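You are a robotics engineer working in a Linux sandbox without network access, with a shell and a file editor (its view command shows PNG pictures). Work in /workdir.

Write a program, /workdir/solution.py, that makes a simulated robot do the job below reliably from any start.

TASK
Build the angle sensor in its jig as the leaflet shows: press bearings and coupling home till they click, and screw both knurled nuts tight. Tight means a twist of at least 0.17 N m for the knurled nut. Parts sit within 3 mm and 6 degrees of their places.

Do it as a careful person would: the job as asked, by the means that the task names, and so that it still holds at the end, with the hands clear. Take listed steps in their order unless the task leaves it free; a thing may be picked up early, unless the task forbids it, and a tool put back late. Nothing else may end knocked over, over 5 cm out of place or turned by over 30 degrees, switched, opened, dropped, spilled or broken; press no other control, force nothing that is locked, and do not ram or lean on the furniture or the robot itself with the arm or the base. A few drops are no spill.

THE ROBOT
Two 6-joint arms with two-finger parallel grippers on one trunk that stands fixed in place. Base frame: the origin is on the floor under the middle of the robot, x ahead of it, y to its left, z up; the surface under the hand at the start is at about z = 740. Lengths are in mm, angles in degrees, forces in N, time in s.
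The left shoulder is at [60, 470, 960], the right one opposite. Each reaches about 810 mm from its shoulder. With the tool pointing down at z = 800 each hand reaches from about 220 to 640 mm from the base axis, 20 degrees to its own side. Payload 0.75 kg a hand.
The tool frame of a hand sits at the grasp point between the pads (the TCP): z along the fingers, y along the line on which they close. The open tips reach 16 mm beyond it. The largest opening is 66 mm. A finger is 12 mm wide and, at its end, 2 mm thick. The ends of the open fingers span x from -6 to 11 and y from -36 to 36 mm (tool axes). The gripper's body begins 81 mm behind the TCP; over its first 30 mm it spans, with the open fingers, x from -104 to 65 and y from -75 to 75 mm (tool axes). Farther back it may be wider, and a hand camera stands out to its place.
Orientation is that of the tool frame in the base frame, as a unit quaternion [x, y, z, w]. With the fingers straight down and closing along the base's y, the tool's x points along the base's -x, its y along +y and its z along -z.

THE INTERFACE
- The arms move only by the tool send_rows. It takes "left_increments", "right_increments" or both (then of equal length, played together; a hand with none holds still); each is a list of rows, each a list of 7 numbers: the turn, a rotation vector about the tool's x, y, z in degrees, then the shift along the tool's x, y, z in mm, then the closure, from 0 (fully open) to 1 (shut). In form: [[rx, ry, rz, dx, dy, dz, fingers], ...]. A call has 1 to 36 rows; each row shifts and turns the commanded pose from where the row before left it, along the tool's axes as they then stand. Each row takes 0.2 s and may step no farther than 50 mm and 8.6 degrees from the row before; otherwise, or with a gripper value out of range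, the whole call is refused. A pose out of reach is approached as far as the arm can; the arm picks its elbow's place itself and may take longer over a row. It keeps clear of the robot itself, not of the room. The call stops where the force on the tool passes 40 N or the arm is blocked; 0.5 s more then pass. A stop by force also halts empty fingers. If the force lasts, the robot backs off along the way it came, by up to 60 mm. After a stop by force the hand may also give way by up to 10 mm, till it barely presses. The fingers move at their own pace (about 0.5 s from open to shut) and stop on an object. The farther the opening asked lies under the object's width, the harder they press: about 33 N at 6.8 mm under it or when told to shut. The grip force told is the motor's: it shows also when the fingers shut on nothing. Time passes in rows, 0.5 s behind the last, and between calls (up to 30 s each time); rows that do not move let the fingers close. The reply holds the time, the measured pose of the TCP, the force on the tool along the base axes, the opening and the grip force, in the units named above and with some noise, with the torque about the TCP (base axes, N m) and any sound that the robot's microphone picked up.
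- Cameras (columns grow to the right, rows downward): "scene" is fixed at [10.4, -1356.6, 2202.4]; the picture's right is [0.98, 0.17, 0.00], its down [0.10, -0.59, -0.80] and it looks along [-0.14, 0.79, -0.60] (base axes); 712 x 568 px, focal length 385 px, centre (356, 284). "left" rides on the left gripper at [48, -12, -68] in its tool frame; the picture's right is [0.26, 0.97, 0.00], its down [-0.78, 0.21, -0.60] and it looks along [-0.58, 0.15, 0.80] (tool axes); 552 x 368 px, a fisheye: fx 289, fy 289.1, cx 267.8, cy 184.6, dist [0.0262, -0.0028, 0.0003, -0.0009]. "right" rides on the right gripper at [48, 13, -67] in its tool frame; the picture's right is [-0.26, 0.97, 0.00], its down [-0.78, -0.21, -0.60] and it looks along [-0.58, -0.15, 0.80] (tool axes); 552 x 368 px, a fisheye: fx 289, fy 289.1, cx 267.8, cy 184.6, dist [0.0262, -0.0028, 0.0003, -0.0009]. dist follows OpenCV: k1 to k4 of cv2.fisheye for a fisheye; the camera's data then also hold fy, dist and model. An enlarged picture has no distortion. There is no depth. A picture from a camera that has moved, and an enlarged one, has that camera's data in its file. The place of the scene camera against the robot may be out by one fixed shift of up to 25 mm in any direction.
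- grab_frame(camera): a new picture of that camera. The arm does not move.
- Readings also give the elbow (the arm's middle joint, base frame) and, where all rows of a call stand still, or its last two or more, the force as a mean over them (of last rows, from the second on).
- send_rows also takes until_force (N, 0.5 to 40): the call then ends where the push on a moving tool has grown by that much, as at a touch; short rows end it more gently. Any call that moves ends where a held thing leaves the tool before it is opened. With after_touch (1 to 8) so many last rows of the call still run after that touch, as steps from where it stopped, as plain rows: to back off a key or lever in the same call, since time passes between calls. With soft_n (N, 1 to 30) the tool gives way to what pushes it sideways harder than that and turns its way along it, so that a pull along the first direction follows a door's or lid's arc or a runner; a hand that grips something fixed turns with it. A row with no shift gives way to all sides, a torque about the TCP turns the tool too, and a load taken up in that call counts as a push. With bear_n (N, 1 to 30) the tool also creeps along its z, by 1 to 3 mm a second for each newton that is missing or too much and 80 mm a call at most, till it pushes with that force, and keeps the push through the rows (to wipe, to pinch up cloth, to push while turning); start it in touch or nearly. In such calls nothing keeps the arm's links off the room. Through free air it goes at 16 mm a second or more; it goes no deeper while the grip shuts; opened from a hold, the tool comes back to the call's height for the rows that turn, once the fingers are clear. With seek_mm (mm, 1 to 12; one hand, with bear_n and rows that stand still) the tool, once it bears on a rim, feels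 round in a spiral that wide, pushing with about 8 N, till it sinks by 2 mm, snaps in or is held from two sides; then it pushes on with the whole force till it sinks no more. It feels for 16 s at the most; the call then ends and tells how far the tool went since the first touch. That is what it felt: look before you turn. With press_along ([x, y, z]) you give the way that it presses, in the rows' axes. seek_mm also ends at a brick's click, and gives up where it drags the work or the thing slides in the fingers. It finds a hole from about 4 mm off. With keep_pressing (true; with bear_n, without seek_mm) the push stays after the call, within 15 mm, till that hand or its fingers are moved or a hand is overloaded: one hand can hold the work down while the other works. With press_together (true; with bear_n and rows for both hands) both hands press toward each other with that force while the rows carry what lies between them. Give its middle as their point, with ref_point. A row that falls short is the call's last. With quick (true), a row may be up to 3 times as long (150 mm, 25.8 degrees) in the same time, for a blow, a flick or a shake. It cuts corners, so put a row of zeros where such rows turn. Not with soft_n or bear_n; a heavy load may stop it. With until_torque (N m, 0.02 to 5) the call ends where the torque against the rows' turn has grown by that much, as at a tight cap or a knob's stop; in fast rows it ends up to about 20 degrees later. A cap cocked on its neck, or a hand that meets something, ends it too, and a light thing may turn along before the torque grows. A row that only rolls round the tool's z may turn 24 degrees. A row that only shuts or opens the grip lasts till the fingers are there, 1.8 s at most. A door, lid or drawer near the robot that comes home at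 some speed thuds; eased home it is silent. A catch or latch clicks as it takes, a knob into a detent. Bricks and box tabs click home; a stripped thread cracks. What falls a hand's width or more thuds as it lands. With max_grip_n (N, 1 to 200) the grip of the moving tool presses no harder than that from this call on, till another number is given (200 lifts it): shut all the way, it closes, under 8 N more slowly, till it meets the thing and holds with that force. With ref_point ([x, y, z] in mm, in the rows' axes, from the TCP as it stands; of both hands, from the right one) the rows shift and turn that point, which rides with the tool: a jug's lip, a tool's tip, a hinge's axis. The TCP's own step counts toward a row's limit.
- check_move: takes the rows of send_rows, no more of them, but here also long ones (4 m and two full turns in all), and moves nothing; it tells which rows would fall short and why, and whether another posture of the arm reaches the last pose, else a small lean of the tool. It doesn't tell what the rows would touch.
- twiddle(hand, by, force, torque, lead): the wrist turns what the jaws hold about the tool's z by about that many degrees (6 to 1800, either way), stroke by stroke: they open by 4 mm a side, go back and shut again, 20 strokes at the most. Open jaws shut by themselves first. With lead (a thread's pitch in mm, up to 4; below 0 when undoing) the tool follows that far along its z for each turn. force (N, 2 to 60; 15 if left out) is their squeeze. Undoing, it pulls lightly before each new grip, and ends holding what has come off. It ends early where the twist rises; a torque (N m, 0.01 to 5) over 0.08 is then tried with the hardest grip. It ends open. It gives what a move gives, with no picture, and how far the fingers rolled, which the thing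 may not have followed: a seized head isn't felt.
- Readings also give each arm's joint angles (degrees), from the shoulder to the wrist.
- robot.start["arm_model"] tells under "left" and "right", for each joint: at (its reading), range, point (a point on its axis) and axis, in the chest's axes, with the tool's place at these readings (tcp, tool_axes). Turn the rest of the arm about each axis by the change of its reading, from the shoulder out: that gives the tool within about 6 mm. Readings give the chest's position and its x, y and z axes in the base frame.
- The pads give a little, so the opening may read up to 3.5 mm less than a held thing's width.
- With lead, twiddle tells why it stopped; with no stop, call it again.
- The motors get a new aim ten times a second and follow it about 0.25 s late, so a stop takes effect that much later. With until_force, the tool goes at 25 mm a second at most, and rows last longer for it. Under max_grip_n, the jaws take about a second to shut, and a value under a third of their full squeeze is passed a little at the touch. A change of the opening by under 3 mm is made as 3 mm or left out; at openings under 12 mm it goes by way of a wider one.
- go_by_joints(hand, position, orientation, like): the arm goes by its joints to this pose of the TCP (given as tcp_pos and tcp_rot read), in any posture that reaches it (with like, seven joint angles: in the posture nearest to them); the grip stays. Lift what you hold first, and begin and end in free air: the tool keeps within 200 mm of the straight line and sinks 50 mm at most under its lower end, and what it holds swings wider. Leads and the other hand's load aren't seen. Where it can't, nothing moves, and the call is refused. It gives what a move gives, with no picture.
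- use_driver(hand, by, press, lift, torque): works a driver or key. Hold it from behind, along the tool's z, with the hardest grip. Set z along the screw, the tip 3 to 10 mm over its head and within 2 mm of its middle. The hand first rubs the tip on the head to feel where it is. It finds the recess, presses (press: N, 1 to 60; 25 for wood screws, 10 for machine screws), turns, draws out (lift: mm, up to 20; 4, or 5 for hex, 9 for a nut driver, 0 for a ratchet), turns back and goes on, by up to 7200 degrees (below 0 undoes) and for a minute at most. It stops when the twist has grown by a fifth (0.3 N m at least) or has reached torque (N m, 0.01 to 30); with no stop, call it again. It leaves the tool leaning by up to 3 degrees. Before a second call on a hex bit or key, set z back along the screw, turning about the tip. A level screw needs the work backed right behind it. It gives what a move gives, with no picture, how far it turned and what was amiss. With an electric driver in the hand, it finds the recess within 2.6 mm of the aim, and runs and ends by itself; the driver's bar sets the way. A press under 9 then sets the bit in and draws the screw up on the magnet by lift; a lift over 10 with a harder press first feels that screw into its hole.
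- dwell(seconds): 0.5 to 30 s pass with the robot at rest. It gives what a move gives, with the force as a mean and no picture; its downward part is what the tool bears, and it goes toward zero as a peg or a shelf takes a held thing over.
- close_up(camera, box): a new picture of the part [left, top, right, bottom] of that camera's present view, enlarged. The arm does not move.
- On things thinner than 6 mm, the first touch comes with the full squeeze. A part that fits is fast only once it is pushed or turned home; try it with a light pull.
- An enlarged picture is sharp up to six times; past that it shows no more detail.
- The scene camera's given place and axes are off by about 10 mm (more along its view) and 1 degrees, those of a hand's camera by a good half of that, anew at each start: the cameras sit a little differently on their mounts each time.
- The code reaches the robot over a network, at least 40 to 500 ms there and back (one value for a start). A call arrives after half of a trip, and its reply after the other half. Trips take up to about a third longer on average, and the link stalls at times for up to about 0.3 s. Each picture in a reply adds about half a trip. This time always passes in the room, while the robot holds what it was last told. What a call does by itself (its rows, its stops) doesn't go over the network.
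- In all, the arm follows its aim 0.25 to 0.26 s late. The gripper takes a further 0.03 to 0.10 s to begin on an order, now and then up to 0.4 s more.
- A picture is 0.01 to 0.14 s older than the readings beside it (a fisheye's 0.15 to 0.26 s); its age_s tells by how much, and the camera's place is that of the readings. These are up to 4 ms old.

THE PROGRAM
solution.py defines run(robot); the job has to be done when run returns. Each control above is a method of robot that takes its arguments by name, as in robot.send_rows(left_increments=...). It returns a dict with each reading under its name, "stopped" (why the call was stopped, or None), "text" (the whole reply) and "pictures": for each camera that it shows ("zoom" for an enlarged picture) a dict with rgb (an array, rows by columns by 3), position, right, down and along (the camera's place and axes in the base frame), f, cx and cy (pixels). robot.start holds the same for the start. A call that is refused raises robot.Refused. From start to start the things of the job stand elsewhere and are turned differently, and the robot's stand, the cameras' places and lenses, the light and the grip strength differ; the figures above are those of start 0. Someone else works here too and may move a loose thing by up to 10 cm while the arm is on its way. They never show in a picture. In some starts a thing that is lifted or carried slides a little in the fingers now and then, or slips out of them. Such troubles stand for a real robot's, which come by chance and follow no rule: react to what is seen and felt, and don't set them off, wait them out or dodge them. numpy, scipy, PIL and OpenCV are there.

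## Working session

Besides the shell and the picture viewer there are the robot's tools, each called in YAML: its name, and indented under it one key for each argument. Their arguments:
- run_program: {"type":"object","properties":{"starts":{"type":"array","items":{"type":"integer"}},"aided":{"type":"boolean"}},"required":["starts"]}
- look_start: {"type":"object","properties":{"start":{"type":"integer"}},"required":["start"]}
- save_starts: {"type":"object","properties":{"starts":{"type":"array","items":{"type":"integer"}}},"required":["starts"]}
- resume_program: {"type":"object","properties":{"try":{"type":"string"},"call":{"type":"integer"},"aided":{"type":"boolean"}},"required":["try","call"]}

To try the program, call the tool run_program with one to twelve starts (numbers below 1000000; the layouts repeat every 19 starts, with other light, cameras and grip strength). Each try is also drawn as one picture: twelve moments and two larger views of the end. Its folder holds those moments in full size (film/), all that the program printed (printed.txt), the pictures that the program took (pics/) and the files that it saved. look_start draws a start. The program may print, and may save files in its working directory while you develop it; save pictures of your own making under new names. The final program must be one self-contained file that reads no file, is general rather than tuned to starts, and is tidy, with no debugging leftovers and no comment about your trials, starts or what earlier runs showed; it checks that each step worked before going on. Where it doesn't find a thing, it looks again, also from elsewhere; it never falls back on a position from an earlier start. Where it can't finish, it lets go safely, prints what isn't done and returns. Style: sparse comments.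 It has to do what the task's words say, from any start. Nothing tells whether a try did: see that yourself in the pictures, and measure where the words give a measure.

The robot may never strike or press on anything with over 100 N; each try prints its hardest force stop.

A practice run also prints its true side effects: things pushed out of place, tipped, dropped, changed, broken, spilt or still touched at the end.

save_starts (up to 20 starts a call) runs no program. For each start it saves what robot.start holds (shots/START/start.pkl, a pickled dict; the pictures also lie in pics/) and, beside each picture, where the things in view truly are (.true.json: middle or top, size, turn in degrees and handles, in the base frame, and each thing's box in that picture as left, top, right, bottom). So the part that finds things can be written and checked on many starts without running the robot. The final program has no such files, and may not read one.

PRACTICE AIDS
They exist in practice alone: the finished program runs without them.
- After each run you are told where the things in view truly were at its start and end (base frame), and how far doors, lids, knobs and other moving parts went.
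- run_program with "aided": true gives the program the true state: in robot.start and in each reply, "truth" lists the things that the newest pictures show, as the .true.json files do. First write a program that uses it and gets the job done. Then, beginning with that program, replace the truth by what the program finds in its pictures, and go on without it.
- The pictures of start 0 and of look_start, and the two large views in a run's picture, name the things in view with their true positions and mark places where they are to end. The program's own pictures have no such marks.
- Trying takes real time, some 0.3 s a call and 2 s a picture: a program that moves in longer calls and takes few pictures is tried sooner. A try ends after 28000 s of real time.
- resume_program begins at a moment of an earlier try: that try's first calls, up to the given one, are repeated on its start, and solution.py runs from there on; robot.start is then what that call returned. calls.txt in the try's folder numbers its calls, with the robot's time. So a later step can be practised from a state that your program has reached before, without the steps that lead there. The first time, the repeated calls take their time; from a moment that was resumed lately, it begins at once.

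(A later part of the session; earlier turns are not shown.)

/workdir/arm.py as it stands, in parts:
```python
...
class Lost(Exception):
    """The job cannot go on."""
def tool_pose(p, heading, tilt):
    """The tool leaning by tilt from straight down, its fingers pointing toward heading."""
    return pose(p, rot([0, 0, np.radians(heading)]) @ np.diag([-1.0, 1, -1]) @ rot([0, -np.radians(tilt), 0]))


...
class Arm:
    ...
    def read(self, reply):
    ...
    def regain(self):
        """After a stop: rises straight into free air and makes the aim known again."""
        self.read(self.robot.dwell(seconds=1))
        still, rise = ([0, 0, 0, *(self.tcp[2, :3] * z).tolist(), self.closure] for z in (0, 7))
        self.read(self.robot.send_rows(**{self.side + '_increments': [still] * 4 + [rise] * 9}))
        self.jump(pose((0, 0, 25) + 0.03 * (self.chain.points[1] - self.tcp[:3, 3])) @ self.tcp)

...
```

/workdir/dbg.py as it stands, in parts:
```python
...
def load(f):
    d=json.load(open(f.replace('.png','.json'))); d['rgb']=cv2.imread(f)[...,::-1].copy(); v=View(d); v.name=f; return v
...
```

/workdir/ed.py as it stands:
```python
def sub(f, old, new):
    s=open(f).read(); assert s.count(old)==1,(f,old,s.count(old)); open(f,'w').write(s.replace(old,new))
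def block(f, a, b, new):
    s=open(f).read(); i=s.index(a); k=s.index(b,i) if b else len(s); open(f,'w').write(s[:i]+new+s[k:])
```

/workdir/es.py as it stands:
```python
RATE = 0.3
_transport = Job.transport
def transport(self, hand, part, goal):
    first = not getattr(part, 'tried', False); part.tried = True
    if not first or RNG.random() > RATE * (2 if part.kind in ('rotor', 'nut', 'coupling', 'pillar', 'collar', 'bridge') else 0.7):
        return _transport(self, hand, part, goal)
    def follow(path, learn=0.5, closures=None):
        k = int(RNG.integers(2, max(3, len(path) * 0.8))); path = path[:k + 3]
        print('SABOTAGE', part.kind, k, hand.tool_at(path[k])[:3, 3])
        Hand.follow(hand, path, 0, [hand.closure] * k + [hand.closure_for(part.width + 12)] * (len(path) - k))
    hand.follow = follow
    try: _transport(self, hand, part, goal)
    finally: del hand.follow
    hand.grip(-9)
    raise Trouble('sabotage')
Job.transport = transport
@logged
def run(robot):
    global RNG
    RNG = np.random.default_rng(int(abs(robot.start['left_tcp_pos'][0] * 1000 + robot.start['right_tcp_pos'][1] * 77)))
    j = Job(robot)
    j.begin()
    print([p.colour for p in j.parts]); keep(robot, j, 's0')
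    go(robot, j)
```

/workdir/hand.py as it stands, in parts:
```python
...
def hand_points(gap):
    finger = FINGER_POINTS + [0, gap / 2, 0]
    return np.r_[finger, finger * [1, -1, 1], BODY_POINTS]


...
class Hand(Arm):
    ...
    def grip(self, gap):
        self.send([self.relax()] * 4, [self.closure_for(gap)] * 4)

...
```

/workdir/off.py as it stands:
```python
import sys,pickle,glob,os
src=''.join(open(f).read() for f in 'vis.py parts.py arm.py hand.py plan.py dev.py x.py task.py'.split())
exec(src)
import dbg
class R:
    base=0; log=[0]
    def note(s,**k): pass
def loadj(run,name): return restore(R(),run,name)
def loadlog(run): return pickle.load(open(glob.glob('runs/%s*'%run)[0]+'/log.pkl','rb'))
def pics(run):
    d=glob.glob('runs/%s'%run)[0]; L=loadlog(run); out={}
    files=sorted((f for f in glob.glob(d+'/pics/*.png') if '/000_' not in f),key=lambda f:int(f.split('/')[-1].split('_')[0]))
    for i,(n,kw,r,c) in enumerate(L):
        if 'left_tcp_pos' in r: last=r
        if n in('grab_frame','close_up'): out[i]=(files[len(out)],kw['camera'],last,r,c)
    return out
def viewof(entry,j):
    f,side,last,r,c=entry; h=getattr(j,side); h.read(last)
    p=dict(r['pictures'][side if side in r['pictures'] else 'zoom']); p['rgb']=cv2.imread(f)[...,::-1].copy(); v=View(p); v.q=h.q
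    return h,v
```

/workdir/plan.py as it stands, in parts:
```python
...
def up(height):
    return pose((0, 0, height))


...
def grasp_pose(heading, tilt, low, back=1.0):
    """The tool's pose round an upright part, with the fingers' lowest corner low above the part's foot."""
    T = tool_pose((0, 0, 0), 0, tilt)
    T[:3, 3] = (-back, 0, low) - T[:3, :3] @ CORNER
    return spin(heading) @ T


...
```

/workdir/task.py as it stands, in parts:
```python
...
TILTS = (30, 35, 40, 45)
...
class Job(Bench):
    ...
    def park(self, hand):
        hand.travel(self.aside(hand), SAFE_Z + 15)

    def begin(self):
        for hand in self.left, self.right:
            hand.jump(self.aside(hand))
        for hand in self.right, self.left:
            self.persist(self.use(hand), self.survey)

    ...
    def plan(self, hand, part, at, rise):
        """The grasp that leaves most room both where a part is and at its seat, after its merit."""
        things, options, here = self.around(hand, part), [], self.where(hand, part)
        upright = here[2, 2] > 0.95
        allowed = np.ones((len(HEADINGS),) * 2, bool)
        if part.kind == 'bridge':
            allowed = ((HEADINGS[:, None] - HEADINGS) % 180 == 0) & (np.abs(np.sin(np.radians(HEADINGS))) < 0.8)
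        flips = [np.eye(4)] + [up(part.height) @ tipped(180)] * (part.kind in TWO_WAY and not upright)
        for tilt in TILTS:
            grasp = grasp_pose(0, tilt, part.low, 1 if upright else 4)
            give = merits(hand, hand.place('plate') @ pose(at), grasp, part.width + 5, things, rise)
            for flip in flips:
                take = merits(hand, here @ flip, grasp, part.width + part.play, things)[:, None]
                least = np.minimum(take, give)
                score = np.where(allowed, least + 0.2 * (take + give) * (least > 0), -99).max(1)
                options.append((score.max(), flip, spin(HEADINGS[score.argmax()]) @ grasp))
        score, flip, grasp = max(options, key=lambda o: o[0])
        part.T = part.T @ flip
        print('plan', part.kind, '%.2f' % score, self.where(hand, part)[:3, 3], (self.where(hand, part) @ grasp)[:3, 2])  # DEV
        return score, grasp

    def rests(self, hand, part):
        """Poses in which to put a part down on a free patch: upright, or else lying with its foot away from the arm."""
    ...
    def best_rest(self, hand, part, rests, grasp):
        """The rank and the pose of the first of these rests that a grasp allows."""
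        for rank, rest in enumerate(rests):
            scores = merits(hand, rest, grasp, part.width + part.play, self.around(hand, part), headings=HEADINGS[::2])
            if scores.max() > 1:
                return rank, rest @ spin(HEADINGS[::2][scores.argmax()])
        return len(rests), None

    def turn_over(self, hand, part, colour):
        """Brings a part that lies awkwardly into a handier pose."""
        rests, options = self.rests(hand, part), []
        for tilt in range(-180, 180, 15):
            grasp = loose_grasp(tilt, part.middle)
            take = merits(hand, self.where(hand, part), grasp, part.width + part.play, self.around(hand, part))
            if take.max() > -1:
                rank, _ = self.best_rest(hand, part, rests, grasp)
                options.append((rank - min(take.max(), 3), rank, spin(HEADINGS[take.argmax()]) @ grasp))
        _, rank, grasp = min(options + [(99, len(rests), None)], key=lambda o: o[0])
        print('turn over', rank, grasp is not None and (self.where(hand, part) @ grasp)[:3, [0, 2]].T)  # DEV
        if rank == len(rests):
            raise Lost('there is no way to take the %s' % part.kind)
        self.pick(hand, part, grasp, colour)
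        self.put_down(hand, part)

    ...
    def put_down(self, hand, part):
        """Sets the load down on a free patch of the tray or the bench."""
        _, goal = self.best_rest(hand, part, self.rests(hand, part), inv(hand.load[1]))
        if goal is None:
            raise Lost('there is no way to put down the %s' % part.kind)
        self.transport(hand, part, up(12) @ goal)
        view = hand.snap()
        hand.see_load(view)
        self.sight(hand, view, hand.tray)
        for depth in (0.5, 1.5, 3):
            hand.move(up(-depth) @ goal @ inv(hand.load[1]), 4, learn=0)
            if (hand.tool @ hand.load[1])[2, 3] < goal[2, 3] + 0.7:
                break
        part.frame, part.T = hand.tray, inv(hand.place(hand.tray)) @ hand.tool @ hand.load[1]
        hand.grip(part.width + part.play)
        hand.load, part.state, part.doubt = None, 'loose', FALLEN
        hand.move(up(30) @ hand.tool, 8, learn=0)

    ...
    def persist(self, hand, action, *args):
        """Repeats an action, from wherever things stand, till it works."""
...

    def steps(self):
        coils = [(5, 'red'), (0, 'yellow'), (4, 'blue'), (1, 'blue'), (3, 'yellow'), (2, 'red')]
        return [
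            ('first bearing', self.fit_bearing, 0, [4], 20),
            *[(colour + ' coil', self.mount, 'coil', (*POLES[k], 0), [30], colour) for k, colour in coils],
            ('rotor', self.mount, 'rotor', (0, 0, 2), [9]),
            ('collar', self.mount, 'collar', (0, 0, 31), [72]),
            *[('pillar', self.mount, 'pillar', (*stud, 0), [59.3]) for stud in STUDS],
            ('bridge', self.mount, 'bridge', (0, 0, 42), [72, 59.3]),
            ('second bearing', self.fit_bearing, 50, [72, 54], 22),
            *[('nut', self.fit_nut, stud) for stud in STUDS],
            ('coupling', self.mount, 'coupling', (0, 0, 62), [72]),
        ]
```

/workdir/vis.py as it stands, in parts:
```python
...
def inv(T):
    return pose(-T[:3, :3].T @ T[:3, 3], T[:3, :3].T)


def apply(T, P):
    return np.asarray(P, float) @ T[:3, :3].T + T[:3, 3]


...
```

```bash
cd /workdir && cat vis.py; nproc; free -g
```

```text
import copy

import cv2
import numpy as np
from scipy.spatial import ConvexHull
from scipy.spatial.transform import Rotation as Rot


def rot(v):
    return cv2.Rodrigues(np.asarray(v, float))[0]


def rotvec(R):
    return Rot.from_matrix(R).as_rotvec()


def pose(p=(0, 0, 0), R=None):
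    T = np.eye(4)
    T[:3, 3] = p
    if R is not None:
        T[:3, :3] = R
    return T


def inv(T):
    return pose(-T[:3, :3].T @ T[:3, 3], T[:3, :3].T)


def apply(T, P):
    return np.asarray(P, float) @ T[:3, :3].T + T[:3, 3]


def yawed(p, yaw):
    return pose(p, rot([0, 0, np.radians(yaw)]))


def twist(x, centre=(0, 0, 0)):
    """Shift x[:3] (mm) and turn x[3:] (degrees) about a centre."""
    R = rot(np.radians(x[3:]))
    return pose(centre - R @ centre + x[:3], R)


def untwist(T, centre=(0, 0, 0)):
    return np.r_[apply(T, centre) - centre, np.degrees(rotvec(T[:3, :3]))]


class View:
    """One picture and its lens."""

    def __init__(self, pic):
        self.rgb = pic['rgb']
        self.img = cv2.GaussianBlur(self.rgb.astype(np.float32), (0, 0), 0.7)
        self.h, self.w = self.rgb.shape[:2]
        self.f, self.c = pic['f'], np.array([pic['cx'], pic['cy']]) - 0.5
        self.dist = pic.get('dist') if pic.get('model') == 'fisheye' else None
        axes = np.array([pic['right'], pic['down'], pic['along']], float).T
        self.read = pose(pic['position'], Rot.from_matrix(axes).as_matrix())
        self.maps = None

    def halved(self):
        small = copy.copy(self)
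        small.img = cv2.resize(self.img, (self.w // 2, self.h // 2), interpolation=cv2.INTER_AREA)
        small.h, small.w = small.img.shape[:2]
        small.f, small.c, small.maps = self.f / 2, (self.c - 0.5) / 2, None
        return small

    def bend(self, a):
        k, b = self.dist, a * a
        return a * (1 + b * (k[0] + b * (k[1] + b * (k[2] + b * k[3]))))

    def project(self, P):
        if self.dist is None:
            return self.c + self.f * P[..., :2] / np.maximum(P[..., 2:], 1e-3)
        r = np.maximum(np.hypot(P[..., 0], P[..., 1]), 1e-9)
        a = np.minimum(np.arctan2(r, P[..., 2]), 1.5)
        return self.c + (self.f * self.bend(a) / r)[..., None] * P[..., :2]

    def rays(self, uv):
        d = (np.asarray(uv, float) - self.c) / self.f
        r = np.maximum(np.linalg.norm(d, axis=-1), 1e-9)
        a = np.arctan(r) if self.dist is None else r.copy()
        if self.dist is not None:
            for _ in range(6):
                a += r - self.bend(a)
        return np.concatenate([d * (np.sin(a) / r)[..., None], np.cos(a)[..., None]], -1)

    def inside(self, uv, margin=2):
        return ((uv >= margin) & (uv <= np.array([self.w, self.h]) - 1 - margin)).all(-1)

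    def sample(self, uv):
        uv = np.asarray(uv, np.float32)
        flat = uv.reshape(len(uv), -1, 2)
        out = cv2.remap(self.img, flat, None, cv2.INTER_LINEAR, borderMode=cv2.BORDER_REPLICATE)
        return out.reshape(uv.shape[:-1] + (3,))


class Shape:
    """A rigid thing made of upright turned bodies and boxes, with the edges that a camera sees on it."""

    def __init__(self):
        self.points, self.tangents, self.steps = [], [], []
        self.flanks, self.cones, self.hulls = [], [], []

    def circle(self, r, z, at=(0, 0)):
        n = 24 if r < 7 else 48
        a = np.arange(n) * 2 * np.pi / n
        c, s = np.cos(a), np.sin(a)
        self.points.append(np.c_[at[0] + r * c, at[1] + r * s, np.full(n, z)])
        self.tangents.append(np.c_[-s, c, 0 * a])
        self.steps.append(np.full(n, 2 * np.pi * r / n))
        return self

    def line(self, a, b, n=None):
        a, b = np.array(a, float), np.array(b, float)
        size = np.linalg.norm(b - a)
        n = n or max(3, int(size / 3))
        self.points.append(a + (np.arange(n)[:, None] + 0.5) / n * (b - a))
        self.tangents.append(np.tile((b - a) / size, (n, 1)))
        self.steps.append(np.full(n, size / n))
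        return self

    def turned(self, profile, at=(0, 0), rims=None):
        for (r0, z0), (r1, z1) in zip(profile, profile[1:]):
            if z1 > z0:
                self.cones.append((*at, r0, z0, r1, z1))
                if z1 - z0 > 2.5 and abs(r1 - r0) < 0.2 * (z1 - z0):
                    self.flanks.append((*at, r0, z0, r1, z1))
        for i, (r, z) in enumerate(profile):
            if rims is None or i in rims:
                self.circle(r, z, at)
        return self

    def box(self, low, high, edges=True):
        (x0, y0, z0), (x1, y1, z1) = low, high
        self.hulls.append(np.c_[np.r_[np.eye(3), -np.eye(3)], np.r_[-np.array(high), low]])
        corners = [(x0, y0), (x1, y0), (x1, y1), (x0, y1)]
        for a, b in zip(corners, corners[1:] + corners[:1]) if edges else ():
            self.line((*a, z1), (*b, z1)).line((*a, z0), (*b, z0))
        return self

    def solid(self, corners):
        self.hulls.append(np.unique(ConvexHull(corners).equations.round(6), axis=0))
        return self

    def edges(self, eye):
        """Points, tangents and spacings of all edges, with the outlines seen from eye."""
        P, D, S = list(self.points), list(self.tangents), list(self.steps)
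        for x, y, r0, z0, r1, z1 in self.flanks:
            n = max(3, int((z1 - z0) / 1.5 + 0.3))
            t = (np.arange(n)[:, None] + 0.5) / n
            far = max(np.hypot(eye[0] - x, eye[1] - y), r0 + 1e-3)
            for side in (-1, 1):
                a = np.arctan2(eye[1] - y, eye[0] - x) + side * np.arccos(r0 / far)
                low, high = (np.array([x + r * np.cos(a), y + r * np.sin(a), z]) for r, z in ((r0, z0), (r1, z1)))
                P.append(low + t * (high - low))
                D.append(np.tile((high - low) / np.linalg.norm(high - low), (n, 1)))
                S.append(np.full(n, (z1 - z0) / n))
        return np.concatenate(P), np.concatenate(D), np.concatenate(S)

    def distance(self, P):
        """Rough distance of points that come from above; whatever lies lower than all of them is left out."""
        floor, gaps = P[:, 2].min() + 0.5, [99.0]
        for H in self.hulls:
            H = H[H[:, 2] > -0.5]
            if -H[H[:, 2].argmax(), 3] > floor:
                gaps.append((P @ H[:, :3].T + H[:, 3]).max(1).min())
        for x, y, r0, _, r1, top in self.cones:
            if top > floor:
                gaps.append(np.maximum(np.hypot(P[:, 0] - x, P[:, 1] - y) - max(r0, r1), P[:, 2] - top).min())
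        return min(gaps)

    def hides(self, eye, P, slack=-0.15):
        """Whether the shape, grown by slack, lies between eye and each point."""
        d = P - eye
        hit = np.zeros(len(P), bool)
        for H in self.hulls:
            k = d @ H[:, :3].T
            t = -(H[:, :3] @ eye + H[:, 3] - slack) / np.where(np.abs(k) < 1e-9, 1e-9, k)
            hit |= np.where(k < 0, t, 0).max(1).clip(0) < np.where(k >= 0, t, 1).min(1).clip(None, 1)
        if self.cones:
            x, y, r0, z0, r1, z1 = np.array(self.cones).T[:, :, None]
            dz = np.where(np.abs(d[:, 2]) < 1e-6, 1e-6, d[:, 2])
            ta, tb = (z0 - slack - eye[2]) / dz, (z1 + slack - eye[2]) / dz
            t0, t1 = np.minimum(ta, tb).clip(0), np.maximum(ta, tb).clip(None, 1)
            ex, ey, slope = eye[0] - x, eye[1] - y, (r1 - r0) / (z1 - z0)
            re, rd = r0 + slack + slope * (eye[2] - z0), slope * dz
            a = d[:, 0] ** 2 + d[:, 1] ** 2 - rd ** 2
            b = ex * d[:, 0] + ey * d[:, 1] - re * rd
            c = ex ** 2 + ey ** 2 - re ** 2
            mid = np.clip(-b / np.maximum(a, 1e-9), t0, np.maximum(t0, t1))
            gap = np.min([a * t * t + 2 * b * t + c for t in (t0, t1, mid)], 0)
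            hit |= ((t0 < t1) & (gap < 0)).any(0)
        return hit


def hidden(eye, P, things, slack):
    out = np.zeros(len(P), bool)
    for shape, T in things:
        B = inv(T)
        out |= shape.hides(apply(B, eye), apply(B, P), slack)
    return out


def seen_edges(view, things, blockers, spacing=3.0):
    """Visible edge points of things, in the camera's frame, with picture normals and weights."""
    eye, found = np.zeros(3), []
    for shape, T in things:
        P, D, S = shape.edges(inv(T)[:3, 3])
        found.append((apply(T, P), D @ T[:3, :3].T, S))
    P, D, S = map(np.concatenate, zip(*found))
    uv = view.project(P)
    index = np.flatnonzero(view.inside(uv, 4) & (P[:, 2] > 5))
    index = index[~hidden(eye, P[index], things, -0.15)]
    index = index[~hidden(eye, P[index], blockers, 0.8)]
    P, uv = P[index], uv[index]
    along = (view.project(P + 0.01 * D[index]) - uv) * 100
    size = np.maximum(np.linalg.norm(along, axis=1), 1e-9)
    normal = np.c_[along[:, 1], -along[:, 0]] / size[:, None]
    return P, uv, normal, np.minimum(1, size * S[index] / spacing), index


def edge_profiles(view, uv, normal, reach):
    """Contrast across each edge point at whole-pixel offsets from -reach to reach."""
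    across = np.arange(-reach - 1, reach + 2)[None, :, None, None] * normal[:, None, None]
    along = np.array([-1.5, 0, 1.5])[None, None, :, None] * (normal[:, ::-1] * [-1, 1])[:, None, None]
    patch = view.sample(uv[:, None, None] + across + along)
    line = patch.mean(2)
    step = np.linalg.norm(line[:, 2:] - line[:, :-2], axis=-1)
    skew = np.linalg.norm(patch[:, 1:-1, 2] - patch[:, 1:-1, 0], axis=-1) / 1.5
    return step, skew, line[:, 1:-1].mean(-1)


def edge_peaks(view, uv, normal, reach, count=4):
    """Offsets and strengths (0 to 1) of the clearest edges across each point."""
    g, skew, light = edge_profiles(view, uv, normal, reach + 1)
    a, b, c = g[:, :-2], g[:, 1:-1], g[:, 2:]
    clear = np.maximum(b - 1.5 * skew[:, 1:-1], 0) / (8 + 0.15 * light[:, 1:-1])
    strength = np.where((b > a) & (b >= c), clear ** 2 / (1 + clear ** 2), 0)
    offset = np.arange(-reach, reach + 1) + 0.5 * (a - c) / np.minimum(a - 2 * b + c, -1e-6)
    best = np.argsort(-strength, 1)[:, :count]
    return np.take_along_axis(offset, best, 1).clip(-99, 99), np.take_along_axis(strength, best, 1)


def soft_match(shift, offset, strength, sigma):
    """Residual and weight of each edge point, shared among the edges near it."""
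    r = offset - shift[:, None]
    w = strength * np.exp(-0.5 * (r / sigma) ** 2)
    total = w.sum(1)
    return (w * r).sum(1) / np.maximum(total, 1e-9), total / (total + 0.15)


def fit(views, things, T, spread, centre=(0, 0, 0), blockers=(), reach=8, prior=None):
    """Refines T, the pose of things in the camera's frame, on the pictures' edges.

    spread is the doubt of the prior pose in mm and degrees along the things' axes, about centre.
    Returns the pose, the share of edges that were found, and the doubt that is left."""
    prior = T if prior is None else prior
    spread = np.asarray(spread, float)
    W = np.diag(spread ** -2.0) if spread.ndim == 1 else np.linalg.inv(spread)
    centre = np.asarray(centre, float)
    share, H = 0.0, W
    for span in [reach] + [r for r in (10, 5) if r < reach] + [3]:
        rows = []
        for view in views:
            P, uv, normal, weight, _ = seen_edges(view, [(s, T @ B) for s, B in things], blockers)
            if len(P):
                local = apply(inv(T), P)
                J = np.stack([((view.project(apply(T @ twist(x, centre), local)) - uv) * normal).sum(1) * 100
                              for x in np.eye(6) / 100], 1)
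                rows.append((J, weight, *edge_peaks(view, uv, normal, span)))
        if not rows:
            break
        J, weight, offset, strength = map(np.concatenate, zip(*rows))
        x, x0 = np.zeros(6), untwist(inv(T) @ prior, centre)
        for sigma in np.geomspace(span / 2, max(0.7, span / 5), 8):
            r, w = soft_match(J @ x, offset, strength, sigma)
            gain = w * weight / (6 * sigma ** 2)
            H = J.T @ (J * gain[:, None]) + W
            x += np.linalg.solve(H, J.T @ (gain * r) + W @ (x0 - x))
        T = T @ twist(x, centre)
        share = (w * weight).sum() / (weight.sum() + 10)
    return T, share, np.linalg.inv(H)


def edge_maps(view):
    """How much each pixel looks like an edge, for eight directions."""
    gx, gy = (cv2.Sobel(view.img, -1, *d, scale=0.25) for d in ((1, 0), (0, 1)))
    floor = 8 + 0.15 * view.img.mean(2)
    maps = []
    for a in np.arange(8) * np.pi / 8:
        c, s = np.cos(a), np.sin(a)
        clear = np.linalg.norm(gx * c + gy * s, axis=2) - 1.5 * np.linalg.norm(gy * c - gx * s, axis=2)
        clear = (clear.clip(0) / floor).astype(np.float32) ** 2
        m = cv2.GaussianBlur(cv2.dilate(clear / (1 + clear), np.ones((3, 3))), (0, 0), 1.2)
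        maps.append(np.pad(m - cv2.blur(m, (25, 25)), 1))
    return np.array(maps)


def outline(view, things, T, blockers, count):
    """A fair sample of the visible edge points, and the direction of each in the picture."""
    P, _, normal, weight, _ = seen_edges(view, [(s, T @ B) for s, B in things], blockers)
    if len(P) < 10:
        return None, None
    pick = np.searchsorted(np.cumsum(weight), (np.arange(count) + 0.5) / count * weight.sum())
    return P[pick], np.round(np.arctan2(normal[pick, 1], normal[pick, 0]) / np.pi * 8).astype(int) % 8


def likeness(view, P, way):
    """How well each set of points lies on edges of the picture."""
    if view.maps is None:
        view.maps = edge_maps(view)
    at = np.rint(view.project(P)).astype(int) + 1
    return view.maps[way, at[..., 1].clip(0, view.h + 1), at[..., 0].clip(0, view.w + 1)].mean(1)


def search(view, things, T, turns, shifts, blockers=(), keep=3, count=300):
    """The likeliest of the poses that these turns and shifts, in the camera's frame, make of T."""
    P, way = outline(view, things, T, blockers, count)
    if P is None:
        return [T]
    score = [likeness(view, P @ turns[i:i + 1000].transpose(0, 2, 1) + shifts[i:i + 1000, None], way)
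             for i in range(0, len(turns), 1000)]
    best, seen = [], []
    for i in np.argsort(-np.concatenate(score))[:300]:
        at = view.project(P @ turns[i].T + shifts[i])
        if all(np.linalg.norm(at - other, axis=1).mean() > 6 for other in seen):
            seen.append(at)
            best.append(pose(shifts[i], turns[i]) @ T)
        if len(best) == keep:
            break
    return best


def lattice(*axes):
    return np.stack(np.meshgrid(*axes, indexing='ij'), -1).reshape(-1, len(axes))


def swing(view, things, T, blockers=(), reach=40, keep=3):
    """The likeliest poses that a turn of the camera by up to reach pixels would give."""
    grid = np.arange(-reach, reach + 1, 2.0) / view.f
    turns = Rot.from_rotvec(lattice(grid, grid, [0])).as_matrix()
    return search(view, things, T, turns, np.zeros((len(turns), 3)), blockers, keep)
2
               total        used        free      shared  buff/cache   available
Mem:               3           0           3           0           0           3
Swap:              0           0           0
```

```bash
cd /workdir && python3 - <<'E'
from ed import *
sub('task.py', """        for tilt in TILTS:
            grasp = grasp_pose(0, tilt, part.low, 1 if upright else 4)""", """        for tilt in TILTS if upright else TILTS + (50,):
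            grasp = grasp_pose(0, tilt, part.low, 1 if upright else 4)""")
sub('task.py', "for tilt in range(-180, 180, 15):", "for tilt in range(-180, 180, 10):")
E
timeout 570 python3 ev2.py 2>&1 | grep -v '^ \[' | cut -c1-110 | tail -70
```

```text
nut 90 0: -7.6 turn over 1 [[ 0.87  0.09  0.49]
   put 1 [ 447.43 -269.62  752.6 ] [-0.89 -0.46  0.  ]
9.5 t 9
nut 90 90: -1.2 turn over 1 [[ 0.    0.87  0.5 ]
   put 1 [ 447.43 -269.62  752.6 ] [-0.89 -0.46  0.  ]
9.5 t 9
nut 90 200: 10.1 t 1
nut 180 0: -7.7 turn over 4 [[ 0.74 -0.2   0.64]
   put 4 [ 447.11 -276.61  752.6 ] [-0.84  0.54  0.  ]
10.2 t 16
rotor 32.5 0: 12.4 t 1
rotor 32.5 90: 12.4 t 1
rotor 32.5 200: 12.3 t 2
rotor 60 0: 12.2 t 1
rotor 60 90: 12.3 t 1
rotor 60 200: 12.4 t 2
rotor 90 0: -12.0 turn over 0 [[-0.94 -0.2   0.28]
   put 0 [ 411.66 -278.    740.  ] [0. 0. 1.]
12.4 t 10
rotor 90 90: -1.8 turn over 0 [[-0.32 -0.87  0.38]
   put 0 [ 411.66 -278.    740.  ] [0. 0. 1.]
12.4 t 10
rotor 90 200: 12.3 t 1
coupling 90 0: -9.1 turn over 1 [[ 0.87  0.09  0.49]
   put 1 [ 452.76 -266.86  752.  ] [-0.89 -0.46  0.  ]
7.3 t 9
coupling 90 90: -0.5 turn over 1 [[ 0.    0.87  0.5 ]
   put 1 [ 452.76 -266.86  752.  ] [-0.89 -0.46  0.  ]
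7.3 t 9
coupling 90 200: 12.4 t 1
coupling 180 0: -7.5 turn over 2 [[-0.64  0.06 -0.77]
   put 2 [ 454.2  -273.43  752.  ] [-1.    0.05  0.  ]
12.5 t 14
pillar 90 0: 7.7 t 1
pillar 90 90: 7.6 t 1
pillar 90 200: 7.6 t 1
collar 90 0: 12.1 t 1
collar 90 90: 12.1 t 1
collar 90 200: 11.9 t 1
```

```bash
cd /workdir && python3 - <<'E'
from ed import *
sub('task.py', """        _, goal = self.best_rest(hand, part, self.rests(hand, part), inv(hand.load[1]))
        if goal is None:
            raise Lost('there is no way to put down the %s' % part.kind)
""", """        rests = self.rests(hand, part)
        _, goal = self.best_rest(hand, part, rests, inv(hand.load[1]))
        if goal is None:
            T = tool_pose(rests[0][:3, 3], -15 * hand.sign, 15)
            points = np.r_[apply(hand.load[1], part.points), hand_points(part.width)]
            goal = up(T[2, 3] + 2 - apply(T, points)[:, 2].min()) @ T @ hand.load[1]
""")
sub('task.py', """    def steps(self):
""", """    def withdraw(self, hand):
        \"\"\"Puts down what the hand still holds and takes the hand away.\"\"\"
        if hand.aim is None:
            hand.regain()
        for part in self.parts:
            if part.state == 'held':
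                self.put_down(hand, part)
        hand.grip(max(hand.gap, 40))
        self.park(hand)

    def steps(self):
""")
open('main.py','w').write('''def run(robot):
    job = Job(robot)
    steps = job.steps()
    try:
        job.begin()
        while steps:
            _, action, *args = steps[0]
            action(*args)
            del steps[0]
    except (Lost, robot.Refused) as reason:
        print('Giving up, since', reason)
    try:
        if job.busy:
            job.persist(job.busy, job.withdraw)
    except (Lost, robot.Refused) as reason:
        print('The hand is not clear, since', reason)
    print('Not done: ' + ', '.join(step[0] for step in steps) if steps else 'The angle sensor is built.')
''')
open('final.py','w').write('''import re
head = """\\"\\"\\"Builds the angle sensor: bearing, six coils, rotor, collar, pillars, bridge, bearing, nuts, coupling.

Models of the fixtures and parts are fitted to the hand cameras' pictures, which also corrects the arms' readings.\\"\\"\\"
"""
text = head + '\\n\\n'.join(open(f).read().strip('\\n') + '\\n' for f in 'vis.py parts.py arm.py hand.py plan.py task.py main.py'.split())
text = ''.join(l for l in text.splitlines(True) if not l.rstrip().endswith('# DEV'))
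open('solution.py', 'w').write(text)
''')
E
python3 final.py && python3 -m pyflakes solution.py; python3 -c "import ast;ast.parse(open('solution.py').read())"; wc -l solution.py; grep -n "print" solution.py; sh mk.sh es.py; python3 -c "import solution"
```

```text
1480 solution.py
1286:        print('Once more, since', trouble)
1474:        print('Giving up, since', reason)
1479:        print('The hand is not clear, since', reason)
1480:    print('Not done: ' + ', '.join(step[0] for step in steps) if steps else 'The angle sensor is built.')
python3.13: No module named pyflakes
```

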